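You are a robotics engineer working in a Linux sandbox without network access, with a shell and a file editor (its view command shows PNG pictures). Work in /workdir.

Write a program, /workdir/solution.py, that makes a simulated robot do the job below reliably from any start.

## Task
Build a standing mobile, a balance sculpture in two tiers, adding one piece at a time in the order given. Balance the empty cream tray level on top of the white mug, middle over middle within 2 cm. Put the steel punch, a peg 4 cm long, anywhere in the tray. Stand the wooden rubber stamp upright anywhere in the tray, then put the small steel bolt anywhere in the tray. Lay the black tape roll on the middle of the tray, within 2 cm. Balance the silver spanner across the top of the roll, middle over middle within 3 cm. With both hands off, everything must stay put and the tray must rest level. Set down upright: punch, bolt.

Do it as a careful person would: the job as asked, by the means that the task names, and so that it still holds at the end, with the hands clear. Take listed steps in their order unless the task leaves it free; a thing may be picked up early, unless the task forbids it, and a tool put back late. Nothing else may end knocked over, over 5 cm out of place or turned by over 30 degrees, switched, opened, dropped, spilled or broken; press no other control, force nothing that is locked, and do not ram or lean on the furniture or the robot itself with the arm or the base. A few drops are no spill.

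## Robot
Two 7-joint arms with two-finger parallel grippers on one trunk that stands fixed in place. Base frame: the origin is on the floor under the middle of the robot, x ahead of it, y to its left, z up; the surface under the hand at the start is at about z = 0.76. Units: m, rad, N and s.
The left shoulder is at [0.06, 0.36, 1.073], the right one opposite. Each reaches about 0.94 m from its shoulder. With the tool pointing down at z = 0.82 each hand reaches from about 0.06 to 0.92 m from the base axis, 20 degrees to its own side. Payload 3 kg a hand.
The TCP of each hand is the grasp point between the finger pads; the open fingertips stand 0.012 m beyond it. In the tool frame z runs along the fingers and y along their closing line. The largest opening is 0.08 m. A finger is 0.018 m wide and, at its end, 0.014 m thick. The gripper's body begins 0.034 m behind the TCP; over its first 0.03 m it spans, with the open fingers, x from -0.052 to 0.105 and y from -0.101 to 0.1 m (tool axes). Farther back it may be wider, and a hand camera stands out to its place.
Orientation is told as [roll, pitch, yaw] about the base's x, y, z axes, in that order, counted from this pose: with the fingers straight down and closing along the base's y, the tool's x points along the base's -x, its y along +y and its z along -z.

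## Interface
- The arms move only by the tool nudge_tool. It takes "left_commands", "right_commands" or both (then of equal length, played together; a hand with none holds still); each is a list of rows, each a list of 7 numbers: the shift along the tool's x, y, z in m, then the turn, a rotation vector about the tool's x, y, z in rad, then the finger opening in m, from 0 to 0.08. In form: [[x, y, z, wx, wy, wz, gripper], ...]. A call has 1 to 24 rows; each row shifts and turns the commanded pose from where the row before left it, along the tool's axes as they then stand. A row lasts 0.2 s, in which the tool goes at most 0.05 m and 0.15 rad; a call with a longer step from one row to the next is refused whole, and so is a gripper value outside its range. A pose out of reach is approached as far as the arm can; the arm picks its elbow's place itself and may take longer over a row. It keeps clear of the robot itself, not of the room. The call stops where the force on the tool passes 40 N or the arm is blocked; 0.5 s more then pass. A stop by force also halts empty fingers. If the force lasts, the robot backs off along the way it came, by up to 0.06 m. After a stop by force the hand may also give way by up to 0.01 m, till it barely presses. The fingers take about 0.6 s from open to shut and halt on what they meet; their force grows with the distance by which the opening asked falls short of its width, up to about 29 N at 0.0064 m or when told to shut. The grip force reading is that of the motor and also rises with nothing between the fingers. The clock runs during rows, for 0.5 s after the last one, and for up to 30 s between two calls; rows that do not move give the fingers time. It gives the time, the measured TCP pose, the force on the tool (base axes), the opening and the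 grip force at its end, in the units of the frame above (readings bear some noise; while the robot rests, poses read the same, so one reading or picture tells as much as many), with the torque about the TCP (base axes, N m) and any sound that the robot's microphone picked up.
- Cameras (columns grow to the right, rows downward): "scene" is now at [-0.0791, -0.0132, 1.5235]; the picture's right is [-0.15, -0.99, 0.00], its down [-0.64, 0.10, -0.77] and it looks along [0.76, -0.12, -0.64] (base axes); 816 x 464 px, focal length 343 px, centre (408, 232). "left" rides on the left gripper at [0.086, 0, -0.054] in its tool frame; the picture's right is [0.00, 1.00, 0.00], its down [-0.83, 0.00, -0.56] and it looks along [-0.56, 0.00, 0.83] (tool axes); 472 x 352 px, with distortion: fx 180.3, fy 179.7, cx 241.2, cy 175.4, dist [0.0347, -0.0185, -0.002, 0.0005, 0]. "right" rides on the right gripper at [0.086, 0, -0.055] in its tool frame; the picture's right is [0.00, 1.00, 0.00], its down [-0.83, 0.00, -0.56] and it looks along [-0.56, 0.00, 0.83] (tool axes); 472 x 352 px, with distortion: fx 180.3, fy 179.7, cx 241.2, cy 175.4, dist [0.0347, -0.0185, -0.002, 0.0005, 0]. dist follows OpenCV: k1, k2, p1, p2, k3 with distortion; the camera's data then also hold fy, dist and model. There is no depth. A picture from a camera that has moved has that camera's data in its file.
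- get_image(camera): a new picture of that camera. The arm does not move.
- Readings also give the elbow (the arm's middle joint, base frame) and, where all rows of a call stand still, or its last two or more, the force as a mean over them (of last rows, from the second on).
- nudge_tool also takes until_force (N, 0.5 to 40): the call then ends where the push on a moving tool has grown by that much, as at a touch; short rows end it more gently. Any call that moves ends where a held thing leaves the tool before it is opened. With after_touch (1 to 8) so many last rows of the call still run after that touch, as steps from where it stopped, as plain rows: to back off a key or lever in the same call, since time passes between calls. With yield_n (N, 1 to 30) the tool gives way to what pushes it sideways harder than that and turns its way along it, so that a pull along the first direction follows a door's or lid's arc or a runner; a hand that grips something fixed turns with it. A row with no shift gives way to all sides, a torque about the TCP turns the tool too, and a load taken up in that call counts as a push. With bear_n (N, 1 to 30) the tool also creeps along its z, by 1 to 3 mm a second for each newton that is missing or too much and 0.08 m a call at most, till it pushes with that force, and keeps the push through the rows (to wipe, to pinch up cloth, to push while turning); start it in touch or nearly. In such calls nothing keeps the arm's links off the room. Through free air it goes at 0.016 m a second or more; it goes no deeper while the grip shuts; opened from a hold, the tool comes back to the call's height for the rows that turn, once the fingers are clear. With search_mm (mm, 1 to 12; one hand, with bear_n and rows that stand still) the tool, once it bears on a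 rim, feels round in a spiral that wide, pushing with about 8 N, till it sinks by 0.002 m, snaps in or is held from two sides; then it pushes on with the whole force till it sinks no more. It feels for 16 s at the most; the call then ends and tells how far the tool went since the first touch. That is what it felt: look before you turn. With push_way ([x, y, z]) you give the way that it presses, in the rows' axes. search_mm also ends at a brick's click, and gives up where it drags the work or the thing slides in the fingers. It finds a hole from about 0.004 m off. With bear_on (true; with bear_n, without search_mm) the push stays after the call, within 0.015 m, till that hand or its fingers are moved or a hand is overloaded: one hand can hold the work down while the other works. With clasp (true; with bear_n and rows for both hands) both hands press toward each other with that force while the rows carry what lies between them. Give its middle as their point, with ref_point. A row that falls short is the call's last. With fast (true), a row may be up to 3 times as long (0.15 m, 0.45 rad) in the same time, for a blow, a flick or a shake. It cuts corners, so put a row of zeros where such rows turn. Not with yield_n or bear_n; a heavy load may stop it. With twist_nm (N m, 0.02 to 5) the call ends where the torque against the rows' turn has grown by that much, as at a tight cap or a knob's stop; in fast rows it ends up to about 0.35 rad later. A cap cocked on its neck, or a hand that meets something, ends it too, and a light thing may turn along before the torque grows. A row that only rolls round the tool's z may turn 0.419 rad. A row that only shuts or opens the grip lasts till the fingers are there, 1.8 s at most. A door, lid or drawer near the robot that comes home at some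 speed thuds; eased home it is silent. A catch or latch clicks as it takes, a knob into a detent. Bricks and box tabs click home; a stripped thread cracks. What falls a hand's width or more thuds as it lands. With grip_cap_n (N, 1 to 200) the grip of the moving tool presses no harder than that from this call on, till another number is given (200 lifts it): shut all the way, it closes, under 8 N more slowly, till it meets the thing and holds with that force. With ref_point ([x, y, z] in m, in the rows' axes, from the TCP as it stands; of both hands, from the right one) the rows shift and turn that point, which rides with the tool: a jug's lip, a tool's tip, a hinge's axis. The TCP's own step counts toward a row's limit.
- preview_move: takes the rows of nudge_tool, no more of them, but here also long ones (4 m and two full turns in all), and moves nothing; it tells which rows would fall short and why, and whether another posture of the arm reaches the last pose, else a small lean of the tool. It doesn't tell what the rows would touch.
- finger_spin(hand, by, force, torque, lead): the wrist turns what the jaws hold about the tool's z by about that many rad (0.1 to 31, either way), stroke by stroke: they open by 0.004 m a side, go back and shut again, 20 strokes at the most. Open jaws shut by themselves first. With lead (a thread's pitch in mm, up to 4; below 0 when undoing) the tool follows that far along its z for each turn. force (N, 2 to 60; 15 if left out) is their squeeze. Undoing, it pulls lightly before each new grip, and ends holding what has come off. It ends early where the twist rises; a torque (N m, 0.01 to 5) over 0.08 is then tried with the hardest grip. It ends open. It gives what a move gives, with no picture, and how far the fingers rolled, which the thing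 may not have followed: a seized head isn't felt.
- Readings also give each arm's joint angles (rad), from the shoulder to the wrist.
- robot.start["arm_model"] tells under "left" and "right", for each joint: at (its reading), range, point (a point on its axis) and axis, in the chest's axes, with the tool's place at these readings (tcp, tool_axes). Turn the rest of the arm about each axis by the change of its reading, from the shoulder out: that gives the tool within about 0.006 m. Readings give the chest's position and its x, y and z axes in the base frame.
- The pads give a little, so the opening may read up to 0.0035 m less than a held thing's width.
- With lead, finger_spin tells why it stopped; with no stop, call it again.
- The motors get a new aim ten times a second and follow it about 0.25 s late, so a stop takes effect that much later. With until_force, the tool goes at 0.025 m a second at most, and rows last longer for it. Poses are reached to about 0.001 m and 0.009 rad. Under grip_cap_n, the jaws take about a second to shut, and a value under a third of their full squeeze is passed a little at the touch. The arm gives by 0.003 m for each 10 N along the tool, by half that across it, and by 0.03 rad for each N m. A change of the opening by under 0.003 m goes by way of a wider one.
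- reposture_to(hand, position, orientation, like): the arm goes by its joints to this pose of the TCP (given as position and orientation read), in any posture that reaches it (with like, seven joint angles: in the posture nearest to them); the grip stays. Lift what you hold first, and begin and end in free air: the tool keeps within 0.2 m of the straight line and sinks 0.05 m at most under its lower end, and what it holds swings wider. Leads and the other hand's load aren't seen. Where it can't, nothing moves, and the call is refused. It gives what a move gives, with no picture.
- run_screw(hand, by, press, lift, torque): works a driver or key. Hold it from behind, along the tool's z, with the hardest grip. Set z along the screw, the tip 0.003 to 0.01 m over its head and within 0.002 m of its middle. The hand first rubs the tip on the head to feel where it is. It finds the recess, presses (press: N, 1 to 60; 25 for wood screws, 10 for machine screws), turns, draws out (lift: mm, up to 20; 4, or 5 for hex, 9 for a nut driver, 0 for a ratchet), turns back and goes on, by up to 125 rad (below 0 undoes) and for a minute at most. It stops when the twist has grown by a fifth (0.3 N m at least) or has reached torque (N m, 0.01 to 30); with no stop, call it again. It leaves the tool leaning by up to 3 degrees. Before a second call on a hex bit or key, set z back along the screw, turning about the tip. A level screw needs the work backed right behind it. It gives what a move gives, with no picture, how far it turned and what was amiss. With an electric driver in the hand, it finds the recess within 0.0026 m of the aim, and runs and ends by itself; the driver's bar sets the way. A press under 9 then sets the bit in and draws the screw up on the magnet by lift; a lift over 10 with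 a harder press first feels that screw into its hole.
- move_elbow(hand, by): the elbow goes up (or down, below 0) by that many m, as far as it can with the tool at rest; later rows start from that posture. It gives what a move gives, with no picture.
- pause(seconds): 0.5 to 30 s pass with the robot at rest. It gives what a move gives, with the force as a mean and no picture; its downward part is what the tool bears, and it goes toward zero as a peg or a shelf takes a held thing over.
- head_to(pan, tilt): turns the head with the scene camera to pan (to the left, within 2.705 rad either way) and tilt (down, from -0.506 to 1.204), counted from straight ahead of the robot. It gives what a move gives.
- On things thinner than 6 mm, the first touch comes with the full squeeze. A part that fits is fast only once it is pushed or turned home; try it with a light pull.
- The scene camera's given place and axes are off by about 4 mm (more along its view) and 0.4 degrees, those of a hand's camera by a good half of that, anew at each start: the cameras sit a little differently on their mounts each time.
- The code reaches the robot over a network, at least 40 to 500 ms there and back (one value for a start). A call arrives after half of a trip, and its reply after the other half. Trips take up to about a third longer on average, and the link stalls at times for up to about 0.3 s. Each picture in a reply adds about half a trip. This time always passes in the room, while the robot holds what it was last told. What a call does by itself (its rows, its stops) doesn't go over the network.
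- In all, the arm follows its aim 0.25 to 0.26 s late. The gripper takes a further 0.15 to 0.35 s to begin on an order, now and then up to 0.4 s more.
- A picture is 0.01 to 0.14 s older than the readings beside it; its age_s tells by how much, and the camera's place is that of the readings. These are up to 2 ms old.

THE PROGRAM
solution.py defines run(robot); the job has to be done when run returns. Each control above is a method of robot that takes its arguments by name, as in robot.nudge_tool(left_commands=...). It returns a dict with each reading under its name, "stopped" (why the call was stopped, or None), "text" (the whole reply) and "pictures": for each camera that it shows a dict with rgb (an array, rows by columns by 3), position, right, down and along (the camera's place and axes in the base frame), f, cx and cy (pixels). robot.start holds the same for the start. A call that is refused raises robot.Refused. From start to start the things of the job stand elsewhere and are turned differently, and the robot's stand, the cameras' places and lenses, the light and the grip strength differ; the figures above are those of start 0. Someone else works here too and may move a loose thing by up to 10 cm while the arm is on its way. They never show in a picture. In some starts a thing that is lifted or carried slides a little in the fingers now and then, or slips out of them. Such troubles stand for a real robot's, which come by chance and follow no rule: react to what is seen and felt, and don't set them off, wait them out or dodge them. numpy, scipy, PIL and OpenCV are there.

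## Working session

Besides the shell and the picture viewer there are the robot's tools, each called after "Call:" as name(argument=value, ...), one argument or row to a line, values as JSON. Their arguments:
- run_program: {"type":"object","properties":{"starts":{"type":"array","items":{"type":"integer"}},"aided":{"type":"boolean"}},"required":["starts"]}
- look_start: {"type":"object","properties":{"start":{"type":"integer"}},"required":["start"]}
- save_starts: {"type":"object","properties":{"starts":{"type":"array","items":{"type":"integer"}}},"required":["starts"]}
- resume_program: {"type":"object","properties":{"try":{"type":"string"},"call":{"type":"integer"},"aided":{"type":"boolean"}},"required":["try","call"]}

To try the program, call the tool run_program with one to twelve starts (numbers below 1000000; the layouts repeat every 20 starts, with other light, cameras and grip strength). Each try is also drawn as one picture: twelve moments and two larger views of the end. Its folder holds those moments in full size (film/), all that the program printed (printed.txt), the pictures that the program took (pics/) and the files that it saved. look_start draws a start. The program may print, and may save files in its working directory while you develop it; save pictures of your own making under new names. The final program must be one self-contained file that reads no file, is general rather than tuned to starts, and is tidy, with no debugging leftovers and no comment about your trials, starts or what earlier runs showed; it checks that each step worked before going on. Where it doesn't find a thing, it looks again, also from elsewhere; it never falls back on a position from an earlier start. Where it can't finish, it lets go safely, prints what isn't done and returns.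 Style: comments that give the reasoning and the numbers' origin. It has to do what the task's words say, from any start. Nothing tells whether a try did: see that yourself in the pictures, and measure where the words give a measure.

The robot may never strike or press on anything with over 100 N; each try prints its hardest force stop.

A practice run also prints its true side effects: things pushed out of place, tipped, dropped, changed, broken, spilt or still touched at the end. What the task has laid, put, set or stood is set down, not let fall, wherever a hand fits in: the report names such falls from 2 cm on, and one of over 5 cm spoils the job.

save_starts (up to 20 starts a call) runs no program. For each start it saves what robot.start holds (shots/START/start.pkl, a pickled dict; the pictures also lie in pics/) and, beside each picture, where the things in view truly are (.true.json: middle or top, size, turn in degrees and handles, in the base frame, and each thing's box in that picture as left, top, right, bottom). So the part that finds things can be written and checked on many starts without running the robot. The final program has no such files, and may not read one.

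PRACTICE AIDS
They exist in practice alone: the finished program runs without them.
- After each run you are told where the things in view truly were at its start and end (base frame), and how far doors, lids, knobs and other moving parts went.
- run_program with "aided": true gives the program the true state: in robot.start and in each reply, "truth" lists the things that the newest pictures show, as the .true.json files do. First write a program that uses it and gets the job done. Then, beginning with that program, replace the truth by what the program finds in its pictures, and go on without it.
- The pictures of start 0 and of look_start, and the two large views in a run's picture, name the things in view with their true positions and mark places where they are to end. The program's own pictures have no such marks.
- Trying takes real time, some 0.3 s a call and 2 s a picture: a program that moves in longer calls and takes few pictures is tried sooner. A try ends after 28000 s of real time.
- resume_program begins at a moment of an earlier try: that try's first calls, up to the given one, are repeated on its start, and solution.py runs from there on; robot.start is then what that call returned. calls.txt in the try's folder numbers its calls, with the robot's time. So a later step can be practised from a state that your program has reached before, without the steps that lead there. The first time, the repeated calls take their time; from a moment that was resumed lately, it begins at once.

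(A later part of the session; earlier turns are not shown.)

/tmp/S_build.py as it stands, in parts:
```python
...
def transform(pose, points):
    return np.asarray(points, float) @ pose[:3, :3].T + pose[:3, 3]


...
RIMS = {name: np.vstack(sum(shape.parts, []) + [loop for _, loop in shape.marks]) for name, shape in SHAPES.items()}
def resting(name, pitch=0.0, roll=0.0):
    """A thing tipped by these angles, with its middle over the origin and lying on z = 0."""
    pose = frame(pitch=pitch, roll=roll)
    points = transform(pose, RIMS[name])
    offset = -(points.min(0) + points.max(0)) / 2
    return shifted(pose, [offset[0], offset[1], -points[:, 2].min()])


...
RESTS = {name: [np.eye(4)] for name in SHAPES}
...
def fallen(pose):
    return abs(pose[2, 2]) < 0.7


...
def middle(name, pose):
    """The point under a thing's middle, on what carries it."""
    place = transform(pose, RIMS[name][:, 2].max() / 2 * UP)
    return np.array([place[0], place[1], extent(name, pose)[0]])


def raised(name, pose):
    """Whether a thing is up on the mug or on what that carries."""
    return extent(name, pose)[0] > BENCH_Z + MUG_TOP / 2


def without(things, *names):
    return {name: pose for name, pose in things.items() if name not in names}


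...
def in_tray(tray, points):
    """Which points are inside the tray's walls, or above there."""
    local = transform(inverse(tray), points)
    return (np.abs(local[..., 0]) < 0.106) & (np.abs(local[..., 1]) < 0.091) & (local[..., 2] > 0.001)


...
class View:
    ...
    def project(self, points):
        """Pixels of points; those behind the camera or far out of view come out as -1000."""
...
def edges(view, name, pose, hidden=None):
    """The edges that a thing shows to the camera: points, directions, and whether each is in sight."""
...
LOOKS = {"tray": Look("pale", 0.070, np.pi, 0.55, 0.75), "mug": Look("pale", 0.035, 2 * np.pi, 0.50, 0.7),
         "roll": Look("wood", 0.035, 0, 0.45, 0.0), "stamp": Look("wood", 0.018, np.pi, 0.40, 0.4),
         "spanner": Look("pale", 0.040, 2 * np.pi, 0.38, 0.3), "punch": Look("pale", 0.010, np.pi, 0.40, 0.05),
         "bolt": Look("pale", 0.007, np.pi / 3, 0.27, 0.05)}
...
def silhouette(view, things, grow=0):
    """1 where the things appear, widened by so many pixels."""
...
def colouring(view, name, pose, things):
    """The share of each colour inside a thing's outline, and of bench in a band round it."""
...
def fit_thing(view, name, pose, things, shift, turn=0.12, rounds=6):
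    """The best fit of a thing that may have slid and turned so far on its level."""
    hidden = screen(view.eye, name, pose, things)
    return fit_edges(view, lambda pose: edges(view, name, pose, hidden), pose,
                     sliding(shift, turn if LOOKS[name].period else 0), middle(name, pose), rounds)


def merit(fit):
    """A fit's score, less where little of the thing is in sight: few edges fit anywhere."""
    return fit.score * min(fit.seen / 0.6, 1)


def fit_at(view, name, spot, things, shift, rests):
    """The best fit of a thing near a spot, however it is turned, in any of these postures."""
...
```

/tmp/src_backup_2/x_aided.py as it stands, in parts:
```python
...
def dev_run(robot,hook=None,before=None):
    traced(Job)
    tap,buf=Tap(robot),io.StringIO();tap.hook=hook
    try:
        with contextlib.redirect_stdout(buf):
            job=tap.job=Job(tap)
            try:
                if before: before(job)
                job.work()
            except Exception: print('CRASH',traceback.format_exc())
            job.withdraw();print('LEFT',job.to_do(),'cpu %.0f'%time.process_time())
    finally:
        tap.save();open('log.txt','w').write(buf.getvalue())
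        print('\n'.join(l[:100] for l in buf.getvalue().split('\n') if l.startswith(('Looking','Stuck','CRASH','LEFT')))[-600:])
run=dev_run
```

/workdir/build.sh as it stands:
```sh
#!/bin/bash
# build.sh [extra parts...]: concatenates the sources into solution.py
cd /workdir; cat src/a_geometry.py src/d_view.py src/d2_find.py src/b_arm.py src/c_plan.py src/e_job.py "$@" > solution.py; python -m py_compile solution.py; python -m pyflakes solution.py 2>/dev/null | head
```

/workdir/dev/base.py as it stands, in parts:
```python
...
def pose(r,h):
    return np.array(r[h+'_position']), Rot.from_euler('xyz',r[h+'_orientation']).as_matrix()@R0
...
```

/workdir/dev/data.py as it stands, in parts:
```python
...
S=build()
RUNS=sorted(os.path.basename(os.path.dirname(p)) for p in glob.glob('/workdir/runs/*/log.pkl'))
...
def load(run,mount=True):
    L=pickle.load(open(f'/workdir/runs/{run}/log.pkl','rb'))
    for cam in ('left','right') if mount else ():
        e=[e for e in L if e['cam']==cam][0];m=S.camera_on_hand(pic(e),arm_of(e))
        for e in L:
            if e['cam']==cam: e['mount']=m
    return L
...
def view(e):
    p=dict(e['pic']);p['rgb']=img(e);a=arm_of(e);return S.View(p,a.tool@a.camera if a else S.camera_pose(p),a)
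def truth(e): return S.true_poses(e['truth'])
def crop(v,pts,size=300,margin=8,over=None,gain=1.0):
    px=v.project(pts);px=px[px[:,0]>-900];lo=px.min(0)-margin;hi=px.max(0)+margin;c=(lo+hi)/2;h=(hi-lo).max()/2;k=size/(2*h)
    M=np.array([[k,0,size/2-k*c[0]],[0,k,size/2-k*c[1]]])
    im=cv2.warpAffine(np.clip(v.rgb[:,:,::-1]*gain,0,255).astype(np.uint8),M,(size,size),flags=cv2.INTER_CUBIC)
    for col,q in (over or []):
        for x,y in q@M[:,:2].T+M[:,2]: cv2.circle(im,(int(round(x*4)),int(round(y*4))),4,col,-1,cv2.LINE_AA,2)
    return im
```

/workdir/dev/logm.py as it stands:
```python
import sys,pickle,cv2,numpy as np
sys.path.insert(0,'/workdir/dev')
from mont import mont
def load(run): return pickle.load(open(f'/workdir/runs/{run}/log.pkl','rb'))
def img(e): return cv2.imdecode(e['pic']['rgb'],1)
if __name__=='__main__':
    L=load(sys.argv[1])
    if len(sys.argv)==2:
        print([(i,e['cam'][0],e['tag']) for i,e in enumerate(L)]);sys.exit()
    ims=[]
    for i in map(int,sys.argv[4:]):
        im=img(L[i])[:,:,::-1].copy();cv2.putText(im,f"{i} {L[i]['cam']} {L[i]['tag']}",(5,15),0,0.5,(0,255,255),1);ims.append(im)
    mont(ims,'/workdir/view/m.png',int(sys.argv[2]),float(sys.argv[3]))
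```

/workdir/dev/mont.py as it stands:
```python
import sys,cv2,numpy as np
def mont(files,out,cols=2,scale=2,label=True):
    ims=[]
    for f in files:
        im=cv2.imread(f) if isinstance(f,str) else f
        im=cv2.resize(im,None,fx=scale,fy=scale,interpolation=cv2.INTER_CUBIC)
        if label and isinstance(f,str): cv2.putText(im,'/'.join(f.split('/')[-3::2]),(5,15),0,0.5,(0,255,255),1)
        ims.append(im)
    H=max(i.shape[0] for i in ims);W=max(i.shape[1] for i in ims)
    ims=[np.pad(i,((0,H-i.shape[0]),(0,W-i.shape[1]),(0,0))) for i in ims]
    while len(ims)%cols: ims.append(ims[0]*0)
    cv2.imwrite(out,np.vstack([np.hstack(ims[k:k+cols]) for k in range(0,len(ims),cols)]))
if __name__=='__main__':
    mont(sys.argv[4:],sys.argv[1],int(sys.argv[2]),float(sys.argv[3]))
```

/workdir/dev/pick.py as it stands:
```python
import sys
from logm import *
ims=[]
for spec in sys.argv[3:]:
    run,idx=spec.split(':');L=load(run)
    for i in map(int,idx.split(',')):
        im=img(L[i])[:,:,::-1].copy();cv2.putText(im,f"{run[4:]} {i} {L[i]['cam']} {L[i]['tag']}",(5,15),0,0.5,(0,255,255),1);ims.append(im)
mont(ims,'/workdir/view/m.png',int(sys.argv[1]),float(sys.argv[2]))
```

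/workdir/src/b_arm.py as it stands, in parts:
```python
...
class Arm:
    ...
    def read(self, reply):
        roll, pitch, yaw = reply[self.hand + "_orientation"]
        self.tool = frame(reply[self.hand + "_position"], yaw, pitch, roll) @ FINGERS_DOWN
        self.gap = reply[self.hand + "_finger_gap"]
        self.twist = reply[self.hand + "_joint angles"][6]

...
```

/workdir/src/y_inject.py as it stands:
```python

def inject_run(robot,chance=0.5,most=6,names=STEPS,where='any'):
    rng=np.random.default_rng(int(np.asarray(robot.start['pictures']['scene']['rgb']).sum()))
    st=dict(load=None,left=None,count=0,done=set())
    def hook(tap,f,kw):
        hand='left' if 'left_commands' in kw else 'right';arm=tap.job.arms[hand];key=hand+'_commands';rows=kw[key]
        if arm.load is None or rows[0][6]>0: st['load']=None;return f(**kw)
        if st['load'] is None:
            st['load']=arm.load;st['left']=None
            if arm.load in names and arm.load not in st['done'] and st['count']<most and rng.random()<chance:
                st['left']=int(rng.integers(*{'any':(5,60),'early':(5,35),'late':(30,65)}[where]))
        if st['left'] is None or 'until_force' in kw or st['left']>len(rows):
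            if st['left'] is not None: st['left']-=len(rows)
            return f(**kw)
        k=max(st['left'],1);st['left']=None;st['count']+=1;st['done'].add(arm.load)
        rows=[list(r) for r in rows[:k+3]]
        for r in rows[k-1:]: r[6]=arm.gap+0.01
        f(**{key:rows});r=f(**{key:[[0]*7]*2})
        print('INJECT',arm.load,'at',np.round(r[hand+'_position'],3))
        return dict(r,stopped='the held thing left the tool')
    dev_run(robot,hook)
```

```bash
cd /workdir && python - <<'E'
s=open('src/y_inject.py').read()
s=s.replace("where='any'):","where='any',tip=0.0):")
s=s.replace("""        rows=[list(r) for r in rows[:k+3]]
""","""        if rng.random()<tip:
            a=rng.uniform(0,2*np.pi);w=[0.13*np.cos(a)*0.6,0.13*np.sin(a),0];n=6
            f(**{key:rows[:k]});f(**{key:[[0,0,-0.02,0,0,0,0]]*2+[[0,0,0,*w,0]]*n})
            f(**{key:[[0]*6+[arm.gap+0.015]]*2});r=f(**{key:[[0,0,0,*(-np.array(w)).tolist(),0]]*n})
            print('INJECT tipped',arm.load,'at',np.round(r[hand+'_position'],3))
            return dict(r,stopped='the held thing left the tool')
        rows=[list(r) for r in rows[:k+3]]
""")
open('src/y_inject.py','w').write(s)
s=open('src/x_aided.py').read()
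s=s.replace("""print('\\n'.join(l[:100] for l in buf.getvalue().split('\\n') if l.startswith(('Looking','Stuck','CRASH','LEFT')))[-600:])""","""print('\\n'.join(l[:80] for l in buf.getvalue().split('\\n') if l.startswith(('Stuck','CRASH','LEFT')))[-300:],'troubles',buf.getvalue().count('Looking'))""")
open('src/x_aided.py','w').write(s)
E
cat > /tmp/r.py <<'E'
def run(robot): inject_run(robot,0.9,6,('punch','stamp','bolt','spanner'),'early',0.9)
E
./build.sh src/x_aided.py src/y_inject.py /tmp/r.py
cat > dev/lg.sh <<'E'
#!/bin/bash
# lg.sh RUN...: the short log
for r in "$@"; do echo "== $r"; tail -n +8 /workdir/runs/$r/log.txt | grep -v "let go\|^   \[[0-9]*\] \['stopped in row [0-9]* ([a-z]* hand): the held" | sed -e 's/  */ /g; s/\[ /[/g; s/ \]/]/g; s/ pitch -\?0.00//g; s/score //; s/ true tilt/ tt/; s/Looking again: /! /; s/-0\. /0 /g; s/\. / /g; s/\.\]/]/' | cut -c1-${W:-150}; done
E
chmod +x dev/lg.sh
```

```text
(no output)
```

Call:
run_program(
  starts=[2,3,4,5],
  aided=true,
)

```text
start 2: the program ran to its end; ended at 479 s after 187 calls; force stops 0; side effects: stamp tipped; ok tray tipped; punch tipped; bolt tipped; bolt was dropped, not set down; stamp was dropped, not set down; picture: runs/012_start2/film.png
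truly, at the start (base frame, m): sample tray middle [0.537, -0.407, 0.772], turned 90.0 degrees; mug middle [0.603, -0.02, 0.807], turned -69.0 degrees; spare punch middle [0.556, 0.187, 0.78], turned 13.0 degrees; sample tray top [0.537, -0.407, 0.764], turned 90.0 degrees; rubber stamp middle [0.548, 0.322, 0.795], turned 174.0 degrees; cover bolt middle [0.515, -0.143, 0.773], turned -22.0 degrees; duct tape middle [0.833, 0.205, 0.784], turned 90.0 degrees; spanner middle [0.591, 0.441, 0.764], turned 90.0 degrees; mouse shell middle [0.84, -0.361, 0.774], turned -17.0 degrees; button insert middle [0.951, -0.226, 0.768], turned -2.0 degrees; button insert middle [0.946, -0.303, 0.798], turned 172.0 degrees; button insert middle [0.955, -0.255, 0.78], turned 133.0 degrees; button insert middle [0.962, -0.222, 0.771], turned -179.0 degrees; button insert middle [0.948, -0.288, 0.773], turned -106.0 degrees; button insert middle [0.959, -0.259, 0.775], turned 56.0 degrees
truly, at the end (base frame, m): sample tray middle [0.567, 0.053, 0.849], turned -140.0 degrees; mug middle [0.603, -0.02, 0.807], turned -69.0 degrees; spare punch middle [0.551, 0.122, 0.779], turned 127.0 degrees; sample tray top [0.571, 0.048, 0.843], turned -140.0 degrees; rubber stamp middle [0.567, 0.202, 0.78], turned -113.0 degrees; cover bolt middle [0.488, -0.202, 0.765], turned 2.0 degrees; duct tape middle [0.833, 0.205, 0.784], turned 90.0 degrees; spanner middle [0.591, 0.441, 0.764], turned 90.0 degrees; sponge middle [0.58, -0.9, 0.776]; degreaser spray trigger middle [0.585, -1.06, 0.94], turned to -0.0 degrees (shut 0.0, open 20.0)
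truly, parts that move: tally counter key slides from 0 (shut) to 7 (open) mm: -0 at the start, -0 to -0 on the way, -0 at the end; degreaser spray trigger turns from 0 (shut) to 20 (open) degrees: -0 at the start, -0 to -0 on the way, -0 at the end
Stuck: the tray can't be found.
LEFT ['tray', 'punch', 'stamp', 'bolt', 'roll', 'spanner'] cpu 84 troubles 3

start 3: the program ran to its end; ended at 1623 s after 758 calls; force stops 0; side effects: bolt tipped; bolt was dropped, not set down; cover bolt was let fall 7 cm into its place; picture: runs/012_start3/film.png
truly, at the start (base frame, m): sample tray middle [0.536, -0.456, 0.772], turned 90.0 degrees; mug middle [0.478, -0.153, 0.807], turned -130.0 degrees; spare punch middle [0.467, 0.028, 0.78], turned 96.0 degrees; sample tray top [0.536, -0.456, 0.764], turned 90.0 degrees; rubber stamp middle [0.621, 0.119, 0.795], turned 159.0 degrees; cover bolt middle [0.451, 0.181, 0.773], turned 160.0 degrees; duct tape middle [0.76, 0.094, 0.784], turned 0.0 degrees; spanner middle [0.531, 0.158, 0.764], turned 90.0 degrees; mouse shell middle [0.79, -0.361, 0.774], turned -17.0 degrees
truly, at the end (base frame, m): sample tray middle [0.49, -0.141, 0.867], turned 27.0 degrees; spare punch middle [0.525, -0.213, 0.879], turned -77.0 degrees; sample tray top [0.49, -0.141, 0.859], turned 27.0 degrees; rubber stamp middle [0.453, -0.068, 0.894], turned -153.0 degrees; cover bolt middle [0.513, -0.145, 0.872], turned -134.0 degrees; duct tape middle [0.76, 0.094, 0.784], turned 0.0 degrees; spanner middle [0.531, 0.158, 0.764], turned 90.0 degrees; sponge middle [0.53, -0.9, 0.776]; degreaser spray trigger middle [0.536, -1.06, 0.94], turned to -0.0 degrees (shut 0.0, open 20.0); degreaser spray middle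 [0.53, -1.03, 0.872], turned 100.0 degrees
truly, parts that move: tally counter zeroing knob turns from 0 (shut) to 36000 (open) degrees: 0 at the start, 0 to 0 on the way, 0 at the end; tally counter key slides from 0 (shut) to 7 (open) mm: -0 at the start, -0 to -0 on the way, -0 at the end; degreaser spray trigger turns from 0 (shut) to 20 (open) degrees: -0 at the start, -0 to -0 on the way, -0 at the end
Stuck: the stamp can't be moved from where it is.
Stuck: the bolt can't be moved from where it is.
LEFT ['bolt', 'roll', 'spanner'] cpu 272 troubles 42

start 4: the program ran to its end; ended at 1324 s after 713 calls; force stops 0; side effects: scorched shell tipped; stamp tipped; bolt tipped; scorched shell was pushed out of place; picture: runs/012_start4/film.png
truly, at the start (base frame, m): sample tray middle [0.51, -0.358, 0.772], turned 90.0 degrees; mug middle [0.487, 0.121, 0.807], turned -171.0 degrees; spare punch middle [0.408, 0.255, 0.78], turned 2.0 degrees; sample tray top [0.51, -0.358, 0.764], turned 90.0 degrees; rubber stamp middle [0.411, 0.345, 0.795], turned -30.0 degrees; cover bolt middle [0.422, 0.027, 0.773], turned -166.0 degrees; duct tape middle [0.741, 0.137, 0.784], turned 96.0 degrees; spanner middle [0.595, 0.488, 0.764], turned 90.0 degrees; mouse shell middle [0.859, 0.408, 0.782], turned 62.0 degrees; mouse shell middle [0.79, -0.311, 0.774], turned -17.0 degrees
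truly, at the end (base frame, m): sample tray middle [0.505, 0.126, 0.867], turned 152.0 degrees; spare punch middle [0.543, 0.198, 0.879], turned 60.0 degrees; sample tray top [0.505, 0.126, 0.859], turned 152.0 degrees; rubber stamp middle [0.746, 0.672, 0.777], turned 137.0 degrees; duct tape middle [0.741, 0.137, 0.784], turned 96.0 degrees; spanner middle [0.595, 0.488, 0.764], turned 90.0 degrees; degreaser spray trigger middle [0.536, -1.01, 0.94], turned to -0.0 degrees (shut 0.0, open 20.0); sponge middle [0.53, -0.85, 0.776]; degreaser spray middle [0.53, -0.98, 0.872], turned 100.0 degrees
truly, parts that move: tally counter key slides from 0 (shut) to 7 (open) mm: -0 at the start, -0 to -0 on the way, -0 at the end; tally counter zeroing knob turns from 0 (shut) to 36000 (open) degrees: 0 at the start, 0 to 0 on the way, 0 at the end; degreaser spray trigger turns from 0 (shut) to 20 (open) degrees: -0 at the start, -0 to -0 on the way, -0 at the end
LEFT ['stamp', 'bolt', 'roll', 'spanner'] cpu 213 troubles 55

start 5: the program ran to its end; ended at 329 s after 127 calls; force stops 0; side effects: ok tray tipped; punch tipped; punch was dropped, not set down; spare punch was let fall 12 cm into its place; picture: runs/012_start5/film.png
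truly, at the start (base frame, m): sample tray middle [0.601, -0.386, 0.772], turned 90.0 degrees; mug middle [0.597, 0.027, 0.807], turned 35.0 degrees; spare punch middle [0.462, 0.237, 0.78], turned -173.0 degrees; sample tray top [0.601, -0.386, 0.764], turned 90.0 degrees; rubber stamp middle [0.595, 0.257, 0.795], turned 165.0 degrees; cover bolt middle [0.482, 0.288, 0.773], turned -93.0 degrees; duct tape middle [0.713, 0.167, 0.784], turned -1.0 degrees; spanner middle [0.547, 0.382, 0.764], turned 90.0 degrees
truly, at the end (base frame, m): sample tray middle [0.613, 0.054, 0.865], turned 143.0 degrees; mug middle [0.597, 0.026, 0.807], turned 34.0 degrees; spare punch middle [0.679, 0.111, 0.816], turned -37.0 degrees; sample tray top [0.61, 0.049, 0.858], turned 143.0 degrees; rubber stamp middle [0.595, 0.257, 0.795], turned 165.0 degrees; cover bolt middle [0.482, 0.288, 0.773], turned -93.0 degrees; duct tape middle [0.713, 0.167, 0.784], turned -1.0 degrees; spanner middle [0.547, 0.382, 0.764], turned 90.0 degrees; sponge middle [0.58, -0.9, 0.776]; degreaser spray trigger middle [0.586, -1.06, 0.94], turned to -0.0 degrees (shut 0.0, open 20.0)
truly, parts that move: tally counter key slides from 0 (shut) to 7 (open) mm: -0 at the start, -0 to -0 on the way, -0 at the end; degreaser spray trigger turns from 0 (shut) to 20 (open) degrees: -0 at the start, -0 to -0 on the way, -0 at the end
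Stuck: the tray can't be found.
LEFT ['tray', 'punch', 'stamp', 'bolt', 'roll', 'spanner'] cpu 73 troubles 1
```

```bash
cd /workdir && dev/lg.sh 012_start2 012_start5; dev/lg.sh 012_start4 | grep -v "^ \[" | head -50
```

```text
== 012_start2
[28] take bolt right 0.031 pick [0.516 -0.143 0.781] yaw 45 -> [0.48 -0.19 0.781] yaw 45
INJECT tipped bolt at [0.479 -0.19 0.833]
! the bolt slipped out of the hand.
 [47] pic 19 hand at [0.479 -0.19 0.833]
[50] find bolt pics 20-20 at [0.482 -0.203 0.76] tilt 96 | err [-6 -1 1] tt 95
[50] take bolt right 0.019 pick [0.481 -0.195 0.776] yaw 94 pitch 0.85 -> [0.515 -0.217 0.783] yaw -150 pitch -0.59
! the bolt isn't where it was.
 [54] pic 22 hand at [0.482 -0.2 0.801]
[57] find bolt pics 23-23 at [0.489 -0.203 0.76] tilt 96 | err [1 -1 1] tt 95
[60] take tray right 0.031 pick [0.537 -0.314 0.779] yaw 0 -> [0.52 -0.054 0.874] yaw 124
[84] set_down tray pics 31-31 at [0.597 -0.001 0.855] tilt 0 | err [0 -1 0] tt 0
[84] take punch left 0.021 pick [0.556 0.187 0.788] yaw -60 -> [0.553 0.066 0.887] yaw -60
[108] set_down punch pics 38-38 at [0.553 0.067 0.859] tilt 0 | err [1 0 0] tt 0
[108] take stamp left 0.034 pick [0.549 0.322 0.816] yaw -95 -> [0.643 -0.068 0.914] yaw -57
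INJECT tipped stamp at [0.635 0.118 0.992]
! the stamp slipped out of the hand.
 [121] pic 43 hand at [0.635 0.118 0.992]
Stuck: the tray can't be found.
LEFT ['tray', 'punch', 'stamp', 'bolt', 'roll', 'spanner'] cpu 84
== 012_start5
[31] take tray right 0.031 pick [0.601 -0.294 0.779] yaw 0 -> [0.504 0.067 0.874] yaw 57
[51] set_down tray pics 22-22 at [0.584 0.017 0.855] tilt 0 | err [1 1 0] tt 0
[51] take punch right 0.024 pick [0.462 0.239 0.788] yaw 45 -> [0.627 0.084 0.887] yaw 60
INJECT tipped punch at [0.617 0.096 0.965]
! the punch slipped out of the hand.
 [66] pic 27 hand at [0.617 0.096 0.965]
Stuck: the tray can't be found.
LEFT ['tray', 'punch', 'stamp', 'bolt', 'roll', 'spanner'] cpu 73
== 012_start4
[28] take punch left 0.025 pick [0.409 0.256 0.788] yaw 75 -> [0.45 0.47 0.788] yaw 30
INJECT tipped punch at [0.452 0.469 0.856]
! the punch slipped out of the hand.
[42] find stamp pics 19-19 at [0.412 0.345 0.763] tilt 0 | err [1 0 2] tt 0
[46] find punch pics 20-21 at [0.412 0.506 0.76] tilt 96 | err [0 0 0] tt 96
[46] take stamp left 0.025 pick [0.412 0.345 0.817] yaw -29 pitch 0.25 -> [0.48 0.38 0.815] yaw -30 pitch 0.25
INJECT tipped stamp at [0.489 0.376 0.865]
! the stamp slipped out of the hand.
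[69] find stamp pics 27-28 at [0.544 0.413 0.76] tilt 90 | err [0 -1 0] tt 90
[69] take stamp left 0.024 pick [0.541 0.387 0.773] yaw 74 -> [0.75 0.406 0.773] yaw -99
[93] set_down stamp pics 34-34 at [0.75 0.381 0.76] tilt 90 | err [0 -1 0] tt 90
[93] take bolt right 0.031 pick [0.422 0.027 0.781] yaw 45 -> [0.45 -0.13 0.781] yaw 60
INJECT tipped bolt at [0.433 -0.004 0.842]
! the bolt slipped out of the hand.
[135] find bolt pics 39-48 at [0.972 -0.462 0.76] tilt 0 | err [512 -435 0] tt 180
[138] take tray right 0.031 pick [0.51 -0.265 0.779] yaw 0 -> [0.423 0.169 0.874] yaw 62
[163] set_down tray pics 56-56 at [0.505 0.127 0.855] tilt 0 | err [0 1 0] tt 0
[163] take punch left 0.020 pick [0.414 0.507 0.776] yaw 94 pitch 0.85 -> [0.447 0.501 0.79] yaw -30 pitch -0.58
! the punch isn't where it was.
[169] find punch pics 58-58 at [0.412 0.507 0.76] tilt 96 | err [0 1 0] tt 96
[169] take punch left 0.020 pick [0.412 0.515 0.776] yaw 91 pitch 0.85 -> [0.447 0.501 0.79] yaw -30 pitch -0.59
[188] set_down punch pics 64-64 at [0.45 0.499 0.76] tilt 0 | err [0 0 0] tt 0
[188] take punch left 0.022 pick [0.45 0.499 0.788] yaw -120 -> [0.542 0.198 0.887] yaw -120
[211] set_down punch pics 71-71 at [0.543 0.198 0.859] tilt 0 | err [0 0 0] tt 0
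[211] take stamp left 0.032 pick [0.75 0.361 0.773] yaw 90 -> [0.75 0.45 0.773] yaw 90
[230] set_down stamp pics 77-77 at [0.75 0.469 0.76] tilt 90 | err [0 -1 0] tt 90
[230] take stamp left 0.019 pick [0.75 0.449 0.776] yaw -90 pitch 0.85 -> [0.756 0.5 0.817] yaw -0 pitch -0.57
! the left hand was stopped in row 7 (left hand): the force on the tool changed by as much as was asked; the commanded pose now lies on the row's line
[241] find stamp pics 80-80 at [0.75 0.469 0.76] tilt 90 | err [0 -1 0] tt 90
[241] take stamp left -0.005 pick [0.75 0.449 0.776] yaw -90 pitch 0.85 -> [0.756 0.5 0.817] yaw -0 pitch -0.57
! the left hand was stopped in row 7 (left hand): the force on the tool changed by as much as was asked; the commanded pose now lies on the row's line
[252] find stamp pics 83-83 at [0.75 0.469 0.76] tilt 90 | err [0 -1 0] tt 90
[252] take stamp left -0.029 pick [0.75 0.449 0.776] yaw -90 pitch 0.85 -> [0.756 0.5 0.817] yaw -0 pitch -0.57
! the left hand was stopped in row 7 (left hand): the force on the tool changed by as much as was asked; the commanded pose now lies on the row's line
[263] find stamp pics 86-86 at [0.75 0.469 0.76] tilt 90 | err [0 -1 0] tt 90
[263] take stamp left -0.053 pick [0.75 0.449 0.776] yaw -90 pitch 0.85 -> [0.756 0.5 0.817] yaw -0 pitch -0.57
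! the left hand was stopped in row 7 (left hand): the force on the tool changed by as much as was asked; the commanded pose now lies on the row's line
[272] find stamp pics 89-89 at [0.75 0.468 0.76] tilt 90 | err [0 -2 0] tt 90
[272] take stamp left -0.077 pick [0.75 0.448 0.776] yaw -90 pitch 0.85 -> [0.756 0.5 0.817] yaw -0 pitch -0.57
! the left hand was stopped in row 7 (left hand): the force on the tool changed by as much as was asked; the commanded pose now lies on the row's line
[283] find stamp pics 92-92 at [0.75 0.47 0.76] tilt 90 | err [0 0 0] tt 90
[283] take stamp left -0.101 pick [0.75 0.45 0.776] yaw -90 pitch 0.85 -> [0.756 0.5 0.817] yaw -0 pitch -0.57
! the left hand was stopped in row 7 (left hand): the force on the tool changed by as much as was asked; the commanded pose now lies on the row's line
[294] find stamp pics 95-95 at [0.75 0.469 0.76] tilt 90 | err [0 -1 0] tt 90
[294] take stamp left -0.125 pick [0.75 0.449 0.776] yaw -90 pitch 0.85 -> [0.756 0.5 0.817] yaw -0 pitch -0.57
! the left hand was stopped in row 7 (left hand): the force on the tool changed by as much as was asked; the commanded pose now lies on the row's line
[302] find stamp pics 98-98 at [0.75 0.469 0.76] tilt 90 | err [0 -1 0] tt 90
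[302] take stamp left -0.149 pick [0.75 0.449 0.776] yaw -90 pitch 0.85 -> [0.756 0.5 0.817] yaw -0 pitch -0.57
! the left hand was stopped in row 7 (left hand): the force on the tool changed by as much as was asked; the commanded pose now lies on the row's line
```

```bash
cd /workdir && dev/lg.sh 012_start3 | grep -v "^ \[" | head -75
```

```text
== 012_start3
[27] take punch left 0.030 pick [0.466 0.028 0.788] yaw -60 -> [0.42 0.08 0.788] yaw -60
[44] set_down punch pics 20-20 at [0.421 0.08 0.76] tilt 0 | err [1 0 0] tt 0
[47] take tray right 0.031 pick [0.537 -0.363 0.779] yaw 0 -> [0.573 -0.098 0.874] yaw -63
[70] set_down tray pics 28-28 at [0.492 -0.139 0.855] tilt 0 | err [2 1 0] tt 0
[70] take punch left 0.023 pick [0.421 0.08 0.788] yaw -60 -> [0.528 -0.211 0.887] yaw -60
! the punch slipped out of the hand.
[85] find punch pics 33-33 at [0.441 0.047 0.76] tilt 0 | err [0 0 0] tt 0
[85] take punch left 0.022 pick [0.441 0.047 0.788] yaw -60 -> [0.528 -0.211 0.887] yaw -60
INJECT tipped punch at [0.474 -0.023 0.966]
! the punch slipped out of the hand.
[102] find tray pics 39-39 at [0.49 -0.132 0.855] tilt 0 | err [1 1 0] tt 0
[109] find punch pics 40-41 at [0.471 -0.043 0.859] tilt 101 | err [0 0 -0] tt 102
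[109] take punch right 0.023 pick [0.481 -0.055 0.872] yaw -49 -> [0.75 -0.176 0.773] yaw 90
[133] set_down punch pics 47-47 at [0.75 -0.191 0.76] tilt 101 | err [0 -1 -0] tt 102 unsure {'punch'}
[140] find punch pics 48-50 at [0.749 -0.191 0.76] tilt 101 | err [-1 -1 -0] tt 102
[140] take punch right 0.016 pick [0.749 -0.199 0.776] yaw 90 pitch -0.55 -> [0.75 -0.165 0.789] yaw -90 pitch 1.07
[161] set_down punch pics 56-56 at [0.75 -0.16 0.76] tilt 0 | err [1 0 0] tt 0
[161] take punch right 0.024 pick [0.75 -0.16 0.788] yaw 135 -> [0.532 -0.2 0.887] yaw 120
! the right hand fell short of its aim.
[165] find punch pics 57-57 at [0.75 -0.16 0.76] tilt 0 | err [1 0 0] tt 0
[165] take punch right 0.024 pick [0.75 -0.16 0.788] yaw 90 -> [0.532 -0.2 0.887] yaw 120
[188] set_down punch pics 64-64 at [0.53 -0.2 0.859] tilt 0 | err [-1 1 0] tt 0
[188] take stamp right 0.034 pick [0.623 0.119 0.816] yaw 70 -> [0.446 -0.062 0.914] yaw 122
INJECT tipped stamp at [0.566 0.058 0.976]
! the stamp slipped out of the hand.
[206] find stamp pics 69-70 at [0.501 0.068 0.76] tilt 108 | err [0 0 2] tt 100
[209] find spanner pics 71-71 at [0.533 0.151 0.76] tilt 180 | err [2 -7 0] tt 1
[209] take stamp left -0.002 pick [0.482 0.07 0.776] yaw 146 pitch 0.45 -> [0.615 0.335 0.776] yaw 106 pitch 0.45
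! the stamp isn't where it was.
[220] find stamp pics 73-73 at [0.501 0.068 0.76] tilt 108 | err [0 0 2] tt 100
[220] take stamp left -0.003 pick [0.482 0.069 0.776] yaw 146 pitch 0.45 -> [0.615 0.335 0.776] yaw 106 pitch 0.45
! the stamp isn't where it was.
[230] find stamp pics 75-75 at [0.501 0.068 0.76] tilt 108 | err [0 0 2] tt 100
[230] take stamp left -0.003 pick [0.482 0.069 0.776] yaw 146 pitch 0.45 -> [0.615 0.335 0.776] yaw 106 pitch 0.45
! the stamp isn't where it was.
[240] find stamp pics 77-77 at [0.501 0.067 0.76] tilt 108 | err [0 -1 2] tt 100
[240] take stamp left -0.003 pick [0.482 0.069 0.776] yaw 146 pitch 0.45 -> [0.615 0.335 0.776] yaw 106 pitch 0.45
! the stamp isn't where it was.
[250] find stamp pics 79-79 at [0.501 0.067 0.76] tilt 108 | err [0 -1 2] tt 100
[250] take stamp left -0.003 pick [0.482 0.069 0.776] yaw 146 pitch 0.45 -> [0.615 0.335 0.776] yaw 106 pitch 0.45
! the stamp isn't where it was.
[260] find stamp pics 81-81 at [0.501 0.067 0.76] tilt 108 | err [0 -1 2] tt 100
[260] take stamp left -0.002 pick [0.482 0.069 0.776] yaw 147 pitch 0.45 -> [0.615 0.335 0.776] yaw 106 pitch 0.45
! the stamp isn't where it was.
[270] find stamp pics 83-83 at [0.501 0.067 0.76] tilt 108 | err [0 -1 2] tt 100
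[270] take stamp left -0.003 pick [0.482 0.069 0.776] yaw 146 pitch 0.45 -> [0.615 0.335 0.776] yaw 106 pitch 0.45
! the stamp isn't where it was.
[280] find stamp pics 85-85 at [0.501 0.067 0.76] tilt 108 | err [0 -1 2] tt 100
[280] take stamp left -0.003 pick [0.482 0.069 0.776] yaw 146 pitch 0.45 -> [0.615 0.335 0.776] yaw 106 pitch 0.45
! the stamp isn't where it was.
[290] find stamp pics 87-87 at [0.501 0.067 0.76] tilt 108 | err [0 -1 2] tt 100
[290] take stamp left -0.003 pick [0.482 0.069 0.776] yaw 146 pitch 0.45 -> [0.615 0.335 0.776] yaw 106 pitch 0.45
! the stamp isn't where it was.
[300] find stamp pics 89-89 at [0.501 0.067 0.76] tilt 108 | err [0 -1 2] tt 100
[300] take stamp left -0.003 pick [0.482 0.069 0.776] yaw 146 pitch 0.45 -> [0.615 0.335 0.776] yaw 106 pitch 0.45
! the stamp isn't where it was.
[310] find stamp pics 91-91 at [0.501 0.067 0.76] tilt 108 | err [0 -1 2] tt 100
[310] take stamp left -0.003 pick [0.482 0.069 0.776] yaw 146 pitch 0.45 -> [0.615 0.335 0.776] yaw 106 pitch 0.45
! the stamp isn't where it was.
[320] find stamp pics 93-93 at [0.501 0.067 0.76] tilt 108 | err [0 -1 2] tt 100
[320] take stamp right -0.000 pick [0.482 0.069 0.776] yaw 146 pitch 0.65 -> [0.375 0.305 0.776] yaw -164 pitch 0.65
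! the stamp isn't where it was.
[330] find stamp pics 95-95 at [0.495 0.071 0.76] tilt 90 | err [-6 3 -4] tt 100
Stuck: the stamp can't be moved from where it is.
[330] take punch right 0.022 pick [0.53 -0.2 0.887] yaw 120 -> [0.63 -0.31 0.788] yaw 105
[350] set_down punch pics 101-101 at [0.629 -0.31 0.76] tilt 0 | err [-1 1 0] tt 0
[350] take tray right 0.024 pick [0.567 -0.082 0.874] yaw 122 -> [0.57 -0.613 0.779] yaw -0
! the tray isn't where it was.
[358] find tray pics 104-104 at [0.488 -0.132 0.855] tilt 0 | err [-1 0 0] tt 0
[358] take tray right 0.024 pick [0.567 -0.083 0.874] yaw 122 -> [0.57 -0.613 0.779] yaw -0
[379] set_down tray pics 110-110 at [0.569 -0.519 0.76] tilt 0 | err [0 1 0] tt 0
[381] find stamp pics 111-111 at [0.504 0.068 0.76] tilt 90 | err [3 0 -4] tt 100
[381] take stamp right 0.004 pick [0.484 0.069 0.776] yaw -2 pitch -0.55 -> [0.75 -0.103 0.815] yaw -90 pitch 1.02
! the stamp isn't where it was.
```

```bash
cd /workdir/dev && export OMP_NUM_THREADS=1 && python pick.py 4 0.7 012_start3:70,72,111 012_start4:39,48,79,57 012_start2:20,22,44 012_start5:28,30; cd ..; W=130 dev/lg.sh 012_start3 | grep -v "^ \[" | tail -n +76 | uniq | awk 'NR<14 || NR>62' | cut -c1-130 | tail -42
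```

```text
[476] set_down punch pics 141-141 at [0.525 -0.213 0.859] tilt 0 | err [0 0 0] tt 0
[650] find bolt pics 204-204 at [0.511 -0.144 0.859] tilt 0 | err [-2 1 0] tt 180
[650] take bolt right 0.018 pick [0.511 -0.144 0.88] yaw -15 -> [0.468 -0.219 0.88] yaw 30
! the fingers didn't close on the bolt as they should.
[661] find tray pics 208-208 at [0.491 -0.141 0.855] tilt 0 | err [1 0 0] tt 0
[663] find stamp pics 209-209 at [0.452 -0.066 0.866] tilt 0 | err [-1 2 6] tt 0
[665] find punch pics 210-210 at [0.526 -0.213 0.859] tilt 0 | err [1 0 0] tt 0
[667] find bolt pics 211-211 at [0.512 -0.142 0.859] tilt 0 | err [-1 3 0] tt 180
[667] take bolt right 0.017 pick [0.512 -0.142 0.88] yaw 135 -> [0.568 -0.169 0.88] yaw 30
! the fingers didn't close on the bolt as they should.
[679] find tray pics 215-215 at [0.49 -0.14 0.855] tilt 0 | err [0 1 0] tt 0
[681] find stamp pics 216-216 at [0.451 -0.069 0.867] tilt 0 | err [-2 -1 7] tt 0
[683] find punch pics 217-217 at [0.517 -0.235 0.859] tilt 96 | err [-8 -22 -13] tt 0
[685] find bolt pics 218-218 at [0.505 -0.15 0.859] tilt 0 | err [-8 -5 0] tt 180
[685] take bolt left 0.018 pick [0.505 -0.15 0.88] yaw -15 -> [0.69 -0.07 0.781] yaw -150
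! the bolt isn't where it was.
[691] find bolt pics 220-220 at [0.51 -0.143 0.859] tilt 0 | err [-3 2 0] tt 180
[691] take bolt left 0.017 pick [0.51 -0.143 0.88] yaw -15 -> [0.72 -0.07 0.781] yaw -60
! something near the bolt isn't where it was.
[695] find punch pics 222-222 at [0.526 -0.213 0.859] tilt 0 | err [1 0 0] tt 0
[695] take bolt left 0.017 pick [0.51 -0.143 0.88] yaw 150 -> [0.467 -0.22 0.88] yaw -150
! the bolt isn't where it was.
[703] find bolt pics 225-225 at [0.493 -0.138 0.859] tilt 96 | err [-20 7 -7] tt 180
[703] take bolt right 0.007 pick [0.503 -0.14 0.872] yaw 159 -> [0.56 -0.37 0.773] yaw -9
! there is less room round the bolt than it seemed.
[708] take bolt right -0.015 pick [0.502 -0.142 0.872] yaw -16 -> [0.563 -0.363 0.773] yaw 126
! the bolt isn't where it was.
[713] find bolt pics 228-228 at [0.506 -0.148 0.859] tilt 0 | err [-7 -3 0] tt 180
[713] take bolt left 0.017 pick [0.506 -0.148 0.88] yaw -15 -> [0.567 -0.17 0.88] yaw -135
! the bolt isn't where it was.
[723] find bolt pics 231-231 at [0.508 -0.141 0.859] tilt 0 | err [-5 4 0] tt 180
[723] take bolt left 0.017 pick [0.508 -0.141 0.88] yaw 150 -> [0.467 -0.219 0.88] yaw -150
! the bolt isn't where it was.
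[734] find bolt pics 234-235 at [0.505 -0.012 0.859] tilt 96 | err [-8 133 -7] tt 180
[734] take bolt left 0.010 pick [0.498 -0.015 0.874] yaw -153 pitch -0.30 -> [0.382 0.23 0.775] yaw 180 pitch -0.30
! the bolt isn't where it was.
[738] find bolt pics 237-237 at [0.51 -0.012 0.859] tilt 0 | err [-3 133 0] tt 180
[738] take bolt right 0.009 pick [0.51 -0.012 0.88] yaw -0 pitch 0.25 -> [0.72 -0.1 0.781] yaw 75 pitch 0.25
! the bolt isn't where it was.
[748] find bolt pics 240-240 at [0.526 -0.012 0.859] tilt 96 | err [13 133 -7] tt 180
Stuck: the bolt can't be moved from where it is.
LEFT ['bolt', 'roll', 'spanner'] cpu 272
```

View /workdir/view/m.png

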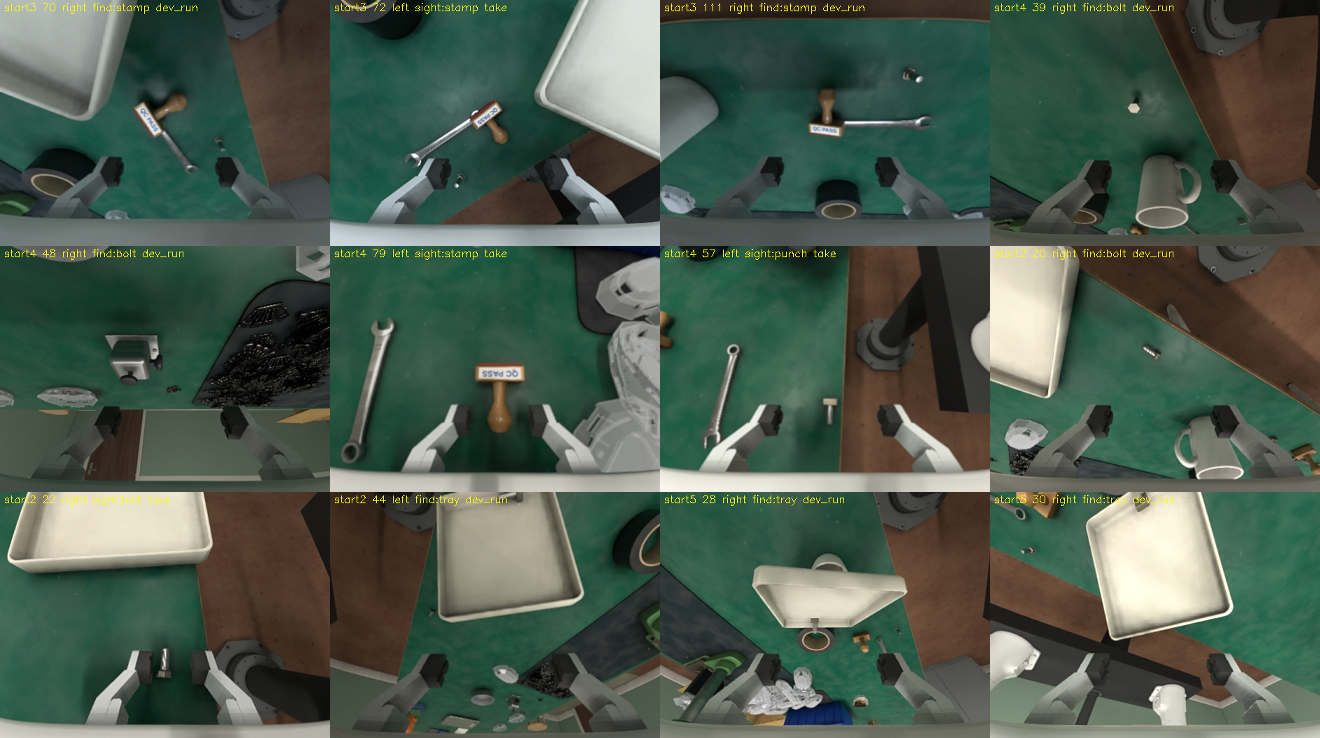

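```bash
cd /workdir/dev && export OMP_NUM_THREADS=1 && cat > q3.py <<'E'
from data import *
import random
np.set_printoptions(precision=2,suppress=True,linewidth=150)
rng=np.random.default_rng(0)
def dark(v,name,pose,things):
    per_mm = 0.001 * v.focal[0] / max((pose[:3, 3] - v.eye) @ v.axes[2], 0.02)
    body=S.silhouette(v,{name:pose});d=cv2.distanceTransform(1-body,cv2.DIST_L2,3)
    free=(v.open>0)&(S.silhouette(v,S.without(things,name,'tray','mug'),2)==0)
    inside,band=free&(body>0),free&(d>1.2+per_mm)&(d<2.5+8*per_mm)
    b=np.log(v.rgb[...,2]+10)
    if inside.sum()<5 or band.sum()<5: return 0,0
    m=np.median(b[band]);return np.mean(b[inside]<m-0.25),np.mean(b[band]<m-0.25)
T={};F={}
for run in [r for r in RUNS if r>='009']:
    L=load(run)
    for i,e in enumerate(L):
        if e['cam']=='scene' or not e['tag'].startswith(('set_down','find')) or not e['truth']: continue
        tr=truth(e)
        if 'tray' not in tr or tr['tray'][1]>3 or not S.raised('tray',tr['tray'][0]): continue
        th={n:p for n,(p,t) in tr.items() if t<3};v=view(e)
        if np.linalg.norm(v.eye-th['tray'][:3,3])>0.25: continue
        for n in ('punch','bolt','stamp'):
            if n in th and S.raised(n,th[n]) and np.linalg.norm(v.eye-th[n][:3,3])<0.22:
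                f=S.fit_thing(v,n,th[n],th,0.004)
                if f.seen>0.6: T.setdefault(n,[]).append((S.merit(f),*dark(v,n,f.pose,th)))
            if rng.random()<0.35:
                for k in range(2):
                    loc=rng.uniform(-1,1,2)*[0.1,0.085]
                    if k: loc=np.sign(loc)*[0.095,0.08]
                    sp=S.transform(th['tray'],[*loc,0.004])
                    if any(np.linalg.norm(sp[:2]-th[o][:2,3])<(0.08 if o=='roll' else 0.04) for o in th if o not in('tray','mug')): continue
                    f=S.fit_at(v,n,sp,th,0.016,S.RESTS[n]);F.setdefault(n,[]).append((S.merit(f),*dark(v,n,f.pose,th),S.in_tray(th['tray'],S.transform(f.pose,S.RIMS[n])+0.01*S.UP).mean()))
for n in T:
    t=np.array(T[n]);f=np.array(F[n]);print(n,len(t),len(f))
    print(' true  pct0/5/50/95',np.percentile(t,[0,5,50,95],axis=0).T.tolist().__repr__()[:0],*[np.percentile(t[:,k],[0,5,50,95]) for k in range(3)])
    g=f[f[:,0]>S.LOOKS[n].least];print(' false over least',len(g));print(g[np.argsort(-g[:,0])][:10].T)
L=load('012_start4');e=L[48];v=view(e);th=e['things'];f=S.fit_at(v,'bolt',S.middle('bolt',th['bolt']),th,0.016,S.RESTS['bolt']);print(f.score,S.colouring(v,'bolt',f.pose,th))
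E
time python q3.py
```

```text
Traceback (most recent call last):
  File "/workdir/dev/q3.py", line 21, in <module>
    if np.linalg.norm(v.eye-th['tray'][:3,3])>0.25: continue
                            ~~^^^^^^^^
KeyError: 'tray'

real	0m41.389s
user	0m34.830s
sys	0m0.934s
```

```bash
cd /workdir/dev && export OMP_NUM_THREADS=1 && sed -i "s/tr\['tray'\]\[1\]>3/tr['tray'][1]>=3/" q3.py && time python q3.py
```

```text
punch 34 52
 true  pct0/5/50/95  [0.44 0.45 0.53 0.58] [0.19 0.44 0.66 0.9 ] [0.04 0.07 0.15 0.29]
 false over least 7
[[0.47 0.46 0.42 0.42 0.41 0.41 0.4 ]
 [0.34 0.02 0.1  0.28 0.29 0.3  0.38]
 [0.34 0.01 0.36 0.34 0.26 0.47 0.29]
 [0.28 0.28 0.19 0.39 0.29 0.09 0.3 ]]
bolt 10 46
 true  pct0/5/50/95  [0.38 0.39 0.44 0.51] [0.47 0.5  0.62 0.69] [0.01 0.01 0.02 0.05]
 false over least 17
[[0.45 0.37 0.36 0.35 0.35 0.35 0.35 0.34 0.34 0.33]
 [0.7  0.48 0.55 0.42 0.72 0.06 0.14 0.27 0.02 0.83]
 [0.25 0.3  0.29 0.31 0.33 0.43 0.23 0.01 0.32 0.26]
 [0.14 0.21 0.43 0.25 0.49 0.35 0.   0.18 0.17 0.19]]
stamp 20 50
 true  pct0/5/50/95  [0.48 0.5  0.59 0.66] [0.6  0.62 0.82 0.97] [0.11 0.22 0.3  0.39]
 false over least 0
[]
0.35080916 ({'bench': np.float64(0.41360070695092666), 'wood': np.float64(0.0), 'pale': np.float64(0.2960223573626894)}, np.float64(0.7073527429834267))
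real	1m32.576s
user	1m18.129s
sys	0m1.621s
```

```bash
cd /workdir/dev && export OMP_NUM_THREADS=1 && cat > q4.py <<'E'
from data import *
np.set_printoptions(precision=2,suppress=True,linewidth=150)
T={}
for run in [r for r in RUNS if r>='009']:
    L=load(run)
    for i,e in enumerate(L[:120]):
        n=e['tag'].split()[0].split(':')[-1]
        if e['cam']=='scene' or not e['tag'].startswith(('set_down','find')) or n not in S.STEEL or i+1>=len(L): continue
        tr=truth(e);th=dict(L[i+1]['things'])
        if n not in tr or n not in th or S.raised(n,th[n]) or np.linalg.norm(S.middle(n,th[n])[:2]-tr[n][0][:2,3])>0.01: continue
        v=view(e);f=S.fit_thing(v,n,th[n],th,0.003);c=S.colouring(v,n,f.pose,th)
        T.setdefault((n,bool(S.fallen(f.pose))),[]).append((S.merit(f),c[0]['pale'],c[1]))
for n in T:
    t=np.array(T[n]);print(n,len(t),*[np.percentile(t[:,k],[0,5,50,95]) for k in range(3)])
E
time python q4.py
```

```text
('spanner', False) 17 [0.53 0.54 0.61 0.7 ] [0.69 0.75 0.89 0.96] [0.73 0.83 0.96 1.  ]
('punch', False) 20 [0.53 0.56 0.63 0.73] [0.39 0.45 0.68 0.98] [0.78 0.79 1.   1.  ]
('bolt', False) 30 [0.41 0.42 0.46 0.51] [0.52 0.59 0.68 0.85] [0.78 0.95 1.   1.  ]
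('bolt', True) 3 [0.31 0.31 0.33 0.39] [0.15 0.17 0.32 0.67] [0.88 0.88 0.93 0.99]
('punch', True) 7 [0.39 0.4  0.53 0.6 ] [0.6  0.6  0.7  0.76] [0.91 0.93 1.   1.  ]
real	0m11.589s
user	0m9.824s
sys	0m0.704s
```

```bash
cd /workdir/dev && export OMP_NUM_THREADS=1 && cat > q5.py <<'E'
from data import *
ims=[]
for run,n,idx in (('012_start2','bolt',(20,21,22,23)),('012_start4','punch',(21,57,58,60)),('012_start4','bolt',(39,40)),('012_start3','bolt',(204,207)),('012_start3','punch',(41,47,48,50,53,54))):
    L=load(run)
    for i in idx:
        e=L[i];v=view(e);tr=truth(e);th=dict(e['things'])
        sp=tr[n][0][:3,3].copy();sp[2]=0.76 if sp[2]<0.8 else 0.859
        rests=S.RESTS[n]+[S.resting(n,pitch=np.pi)]
        fs=[S.fit_at(v,n,sp,th,0.008,[r]) for r in rests];f=max(fs,key=S.merit)
        p,d,s=S.edges(v,n,f.pose)
        im=crop(v,S.transform(f.pose,S.RIMS[n]),210,8,[((0,0,255),v.project(p[s][::2]))],1.3)
        cv2.putText(im,'%d '%i+' '.join('%.2f'%g.score for g in fs),(3,14),0,0.42,(0,255,255),1);ims.append(im)
mont(ims,'/workdir/view/m.png',6,1.0)
E
time python q5.py
```

```text
Traceback (most recent call last):
  File "/workdir/dev/q5.py", line 7, in <module>
    sp=tr[n][0][:3,3].copy();sp[2]=0.76 if sp[2]<0.8 else 0.859
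       ~~^^^
KeyError: 'bolt'

real	0m8.538s
user	0m7.222s
sys	0m0.571s
```

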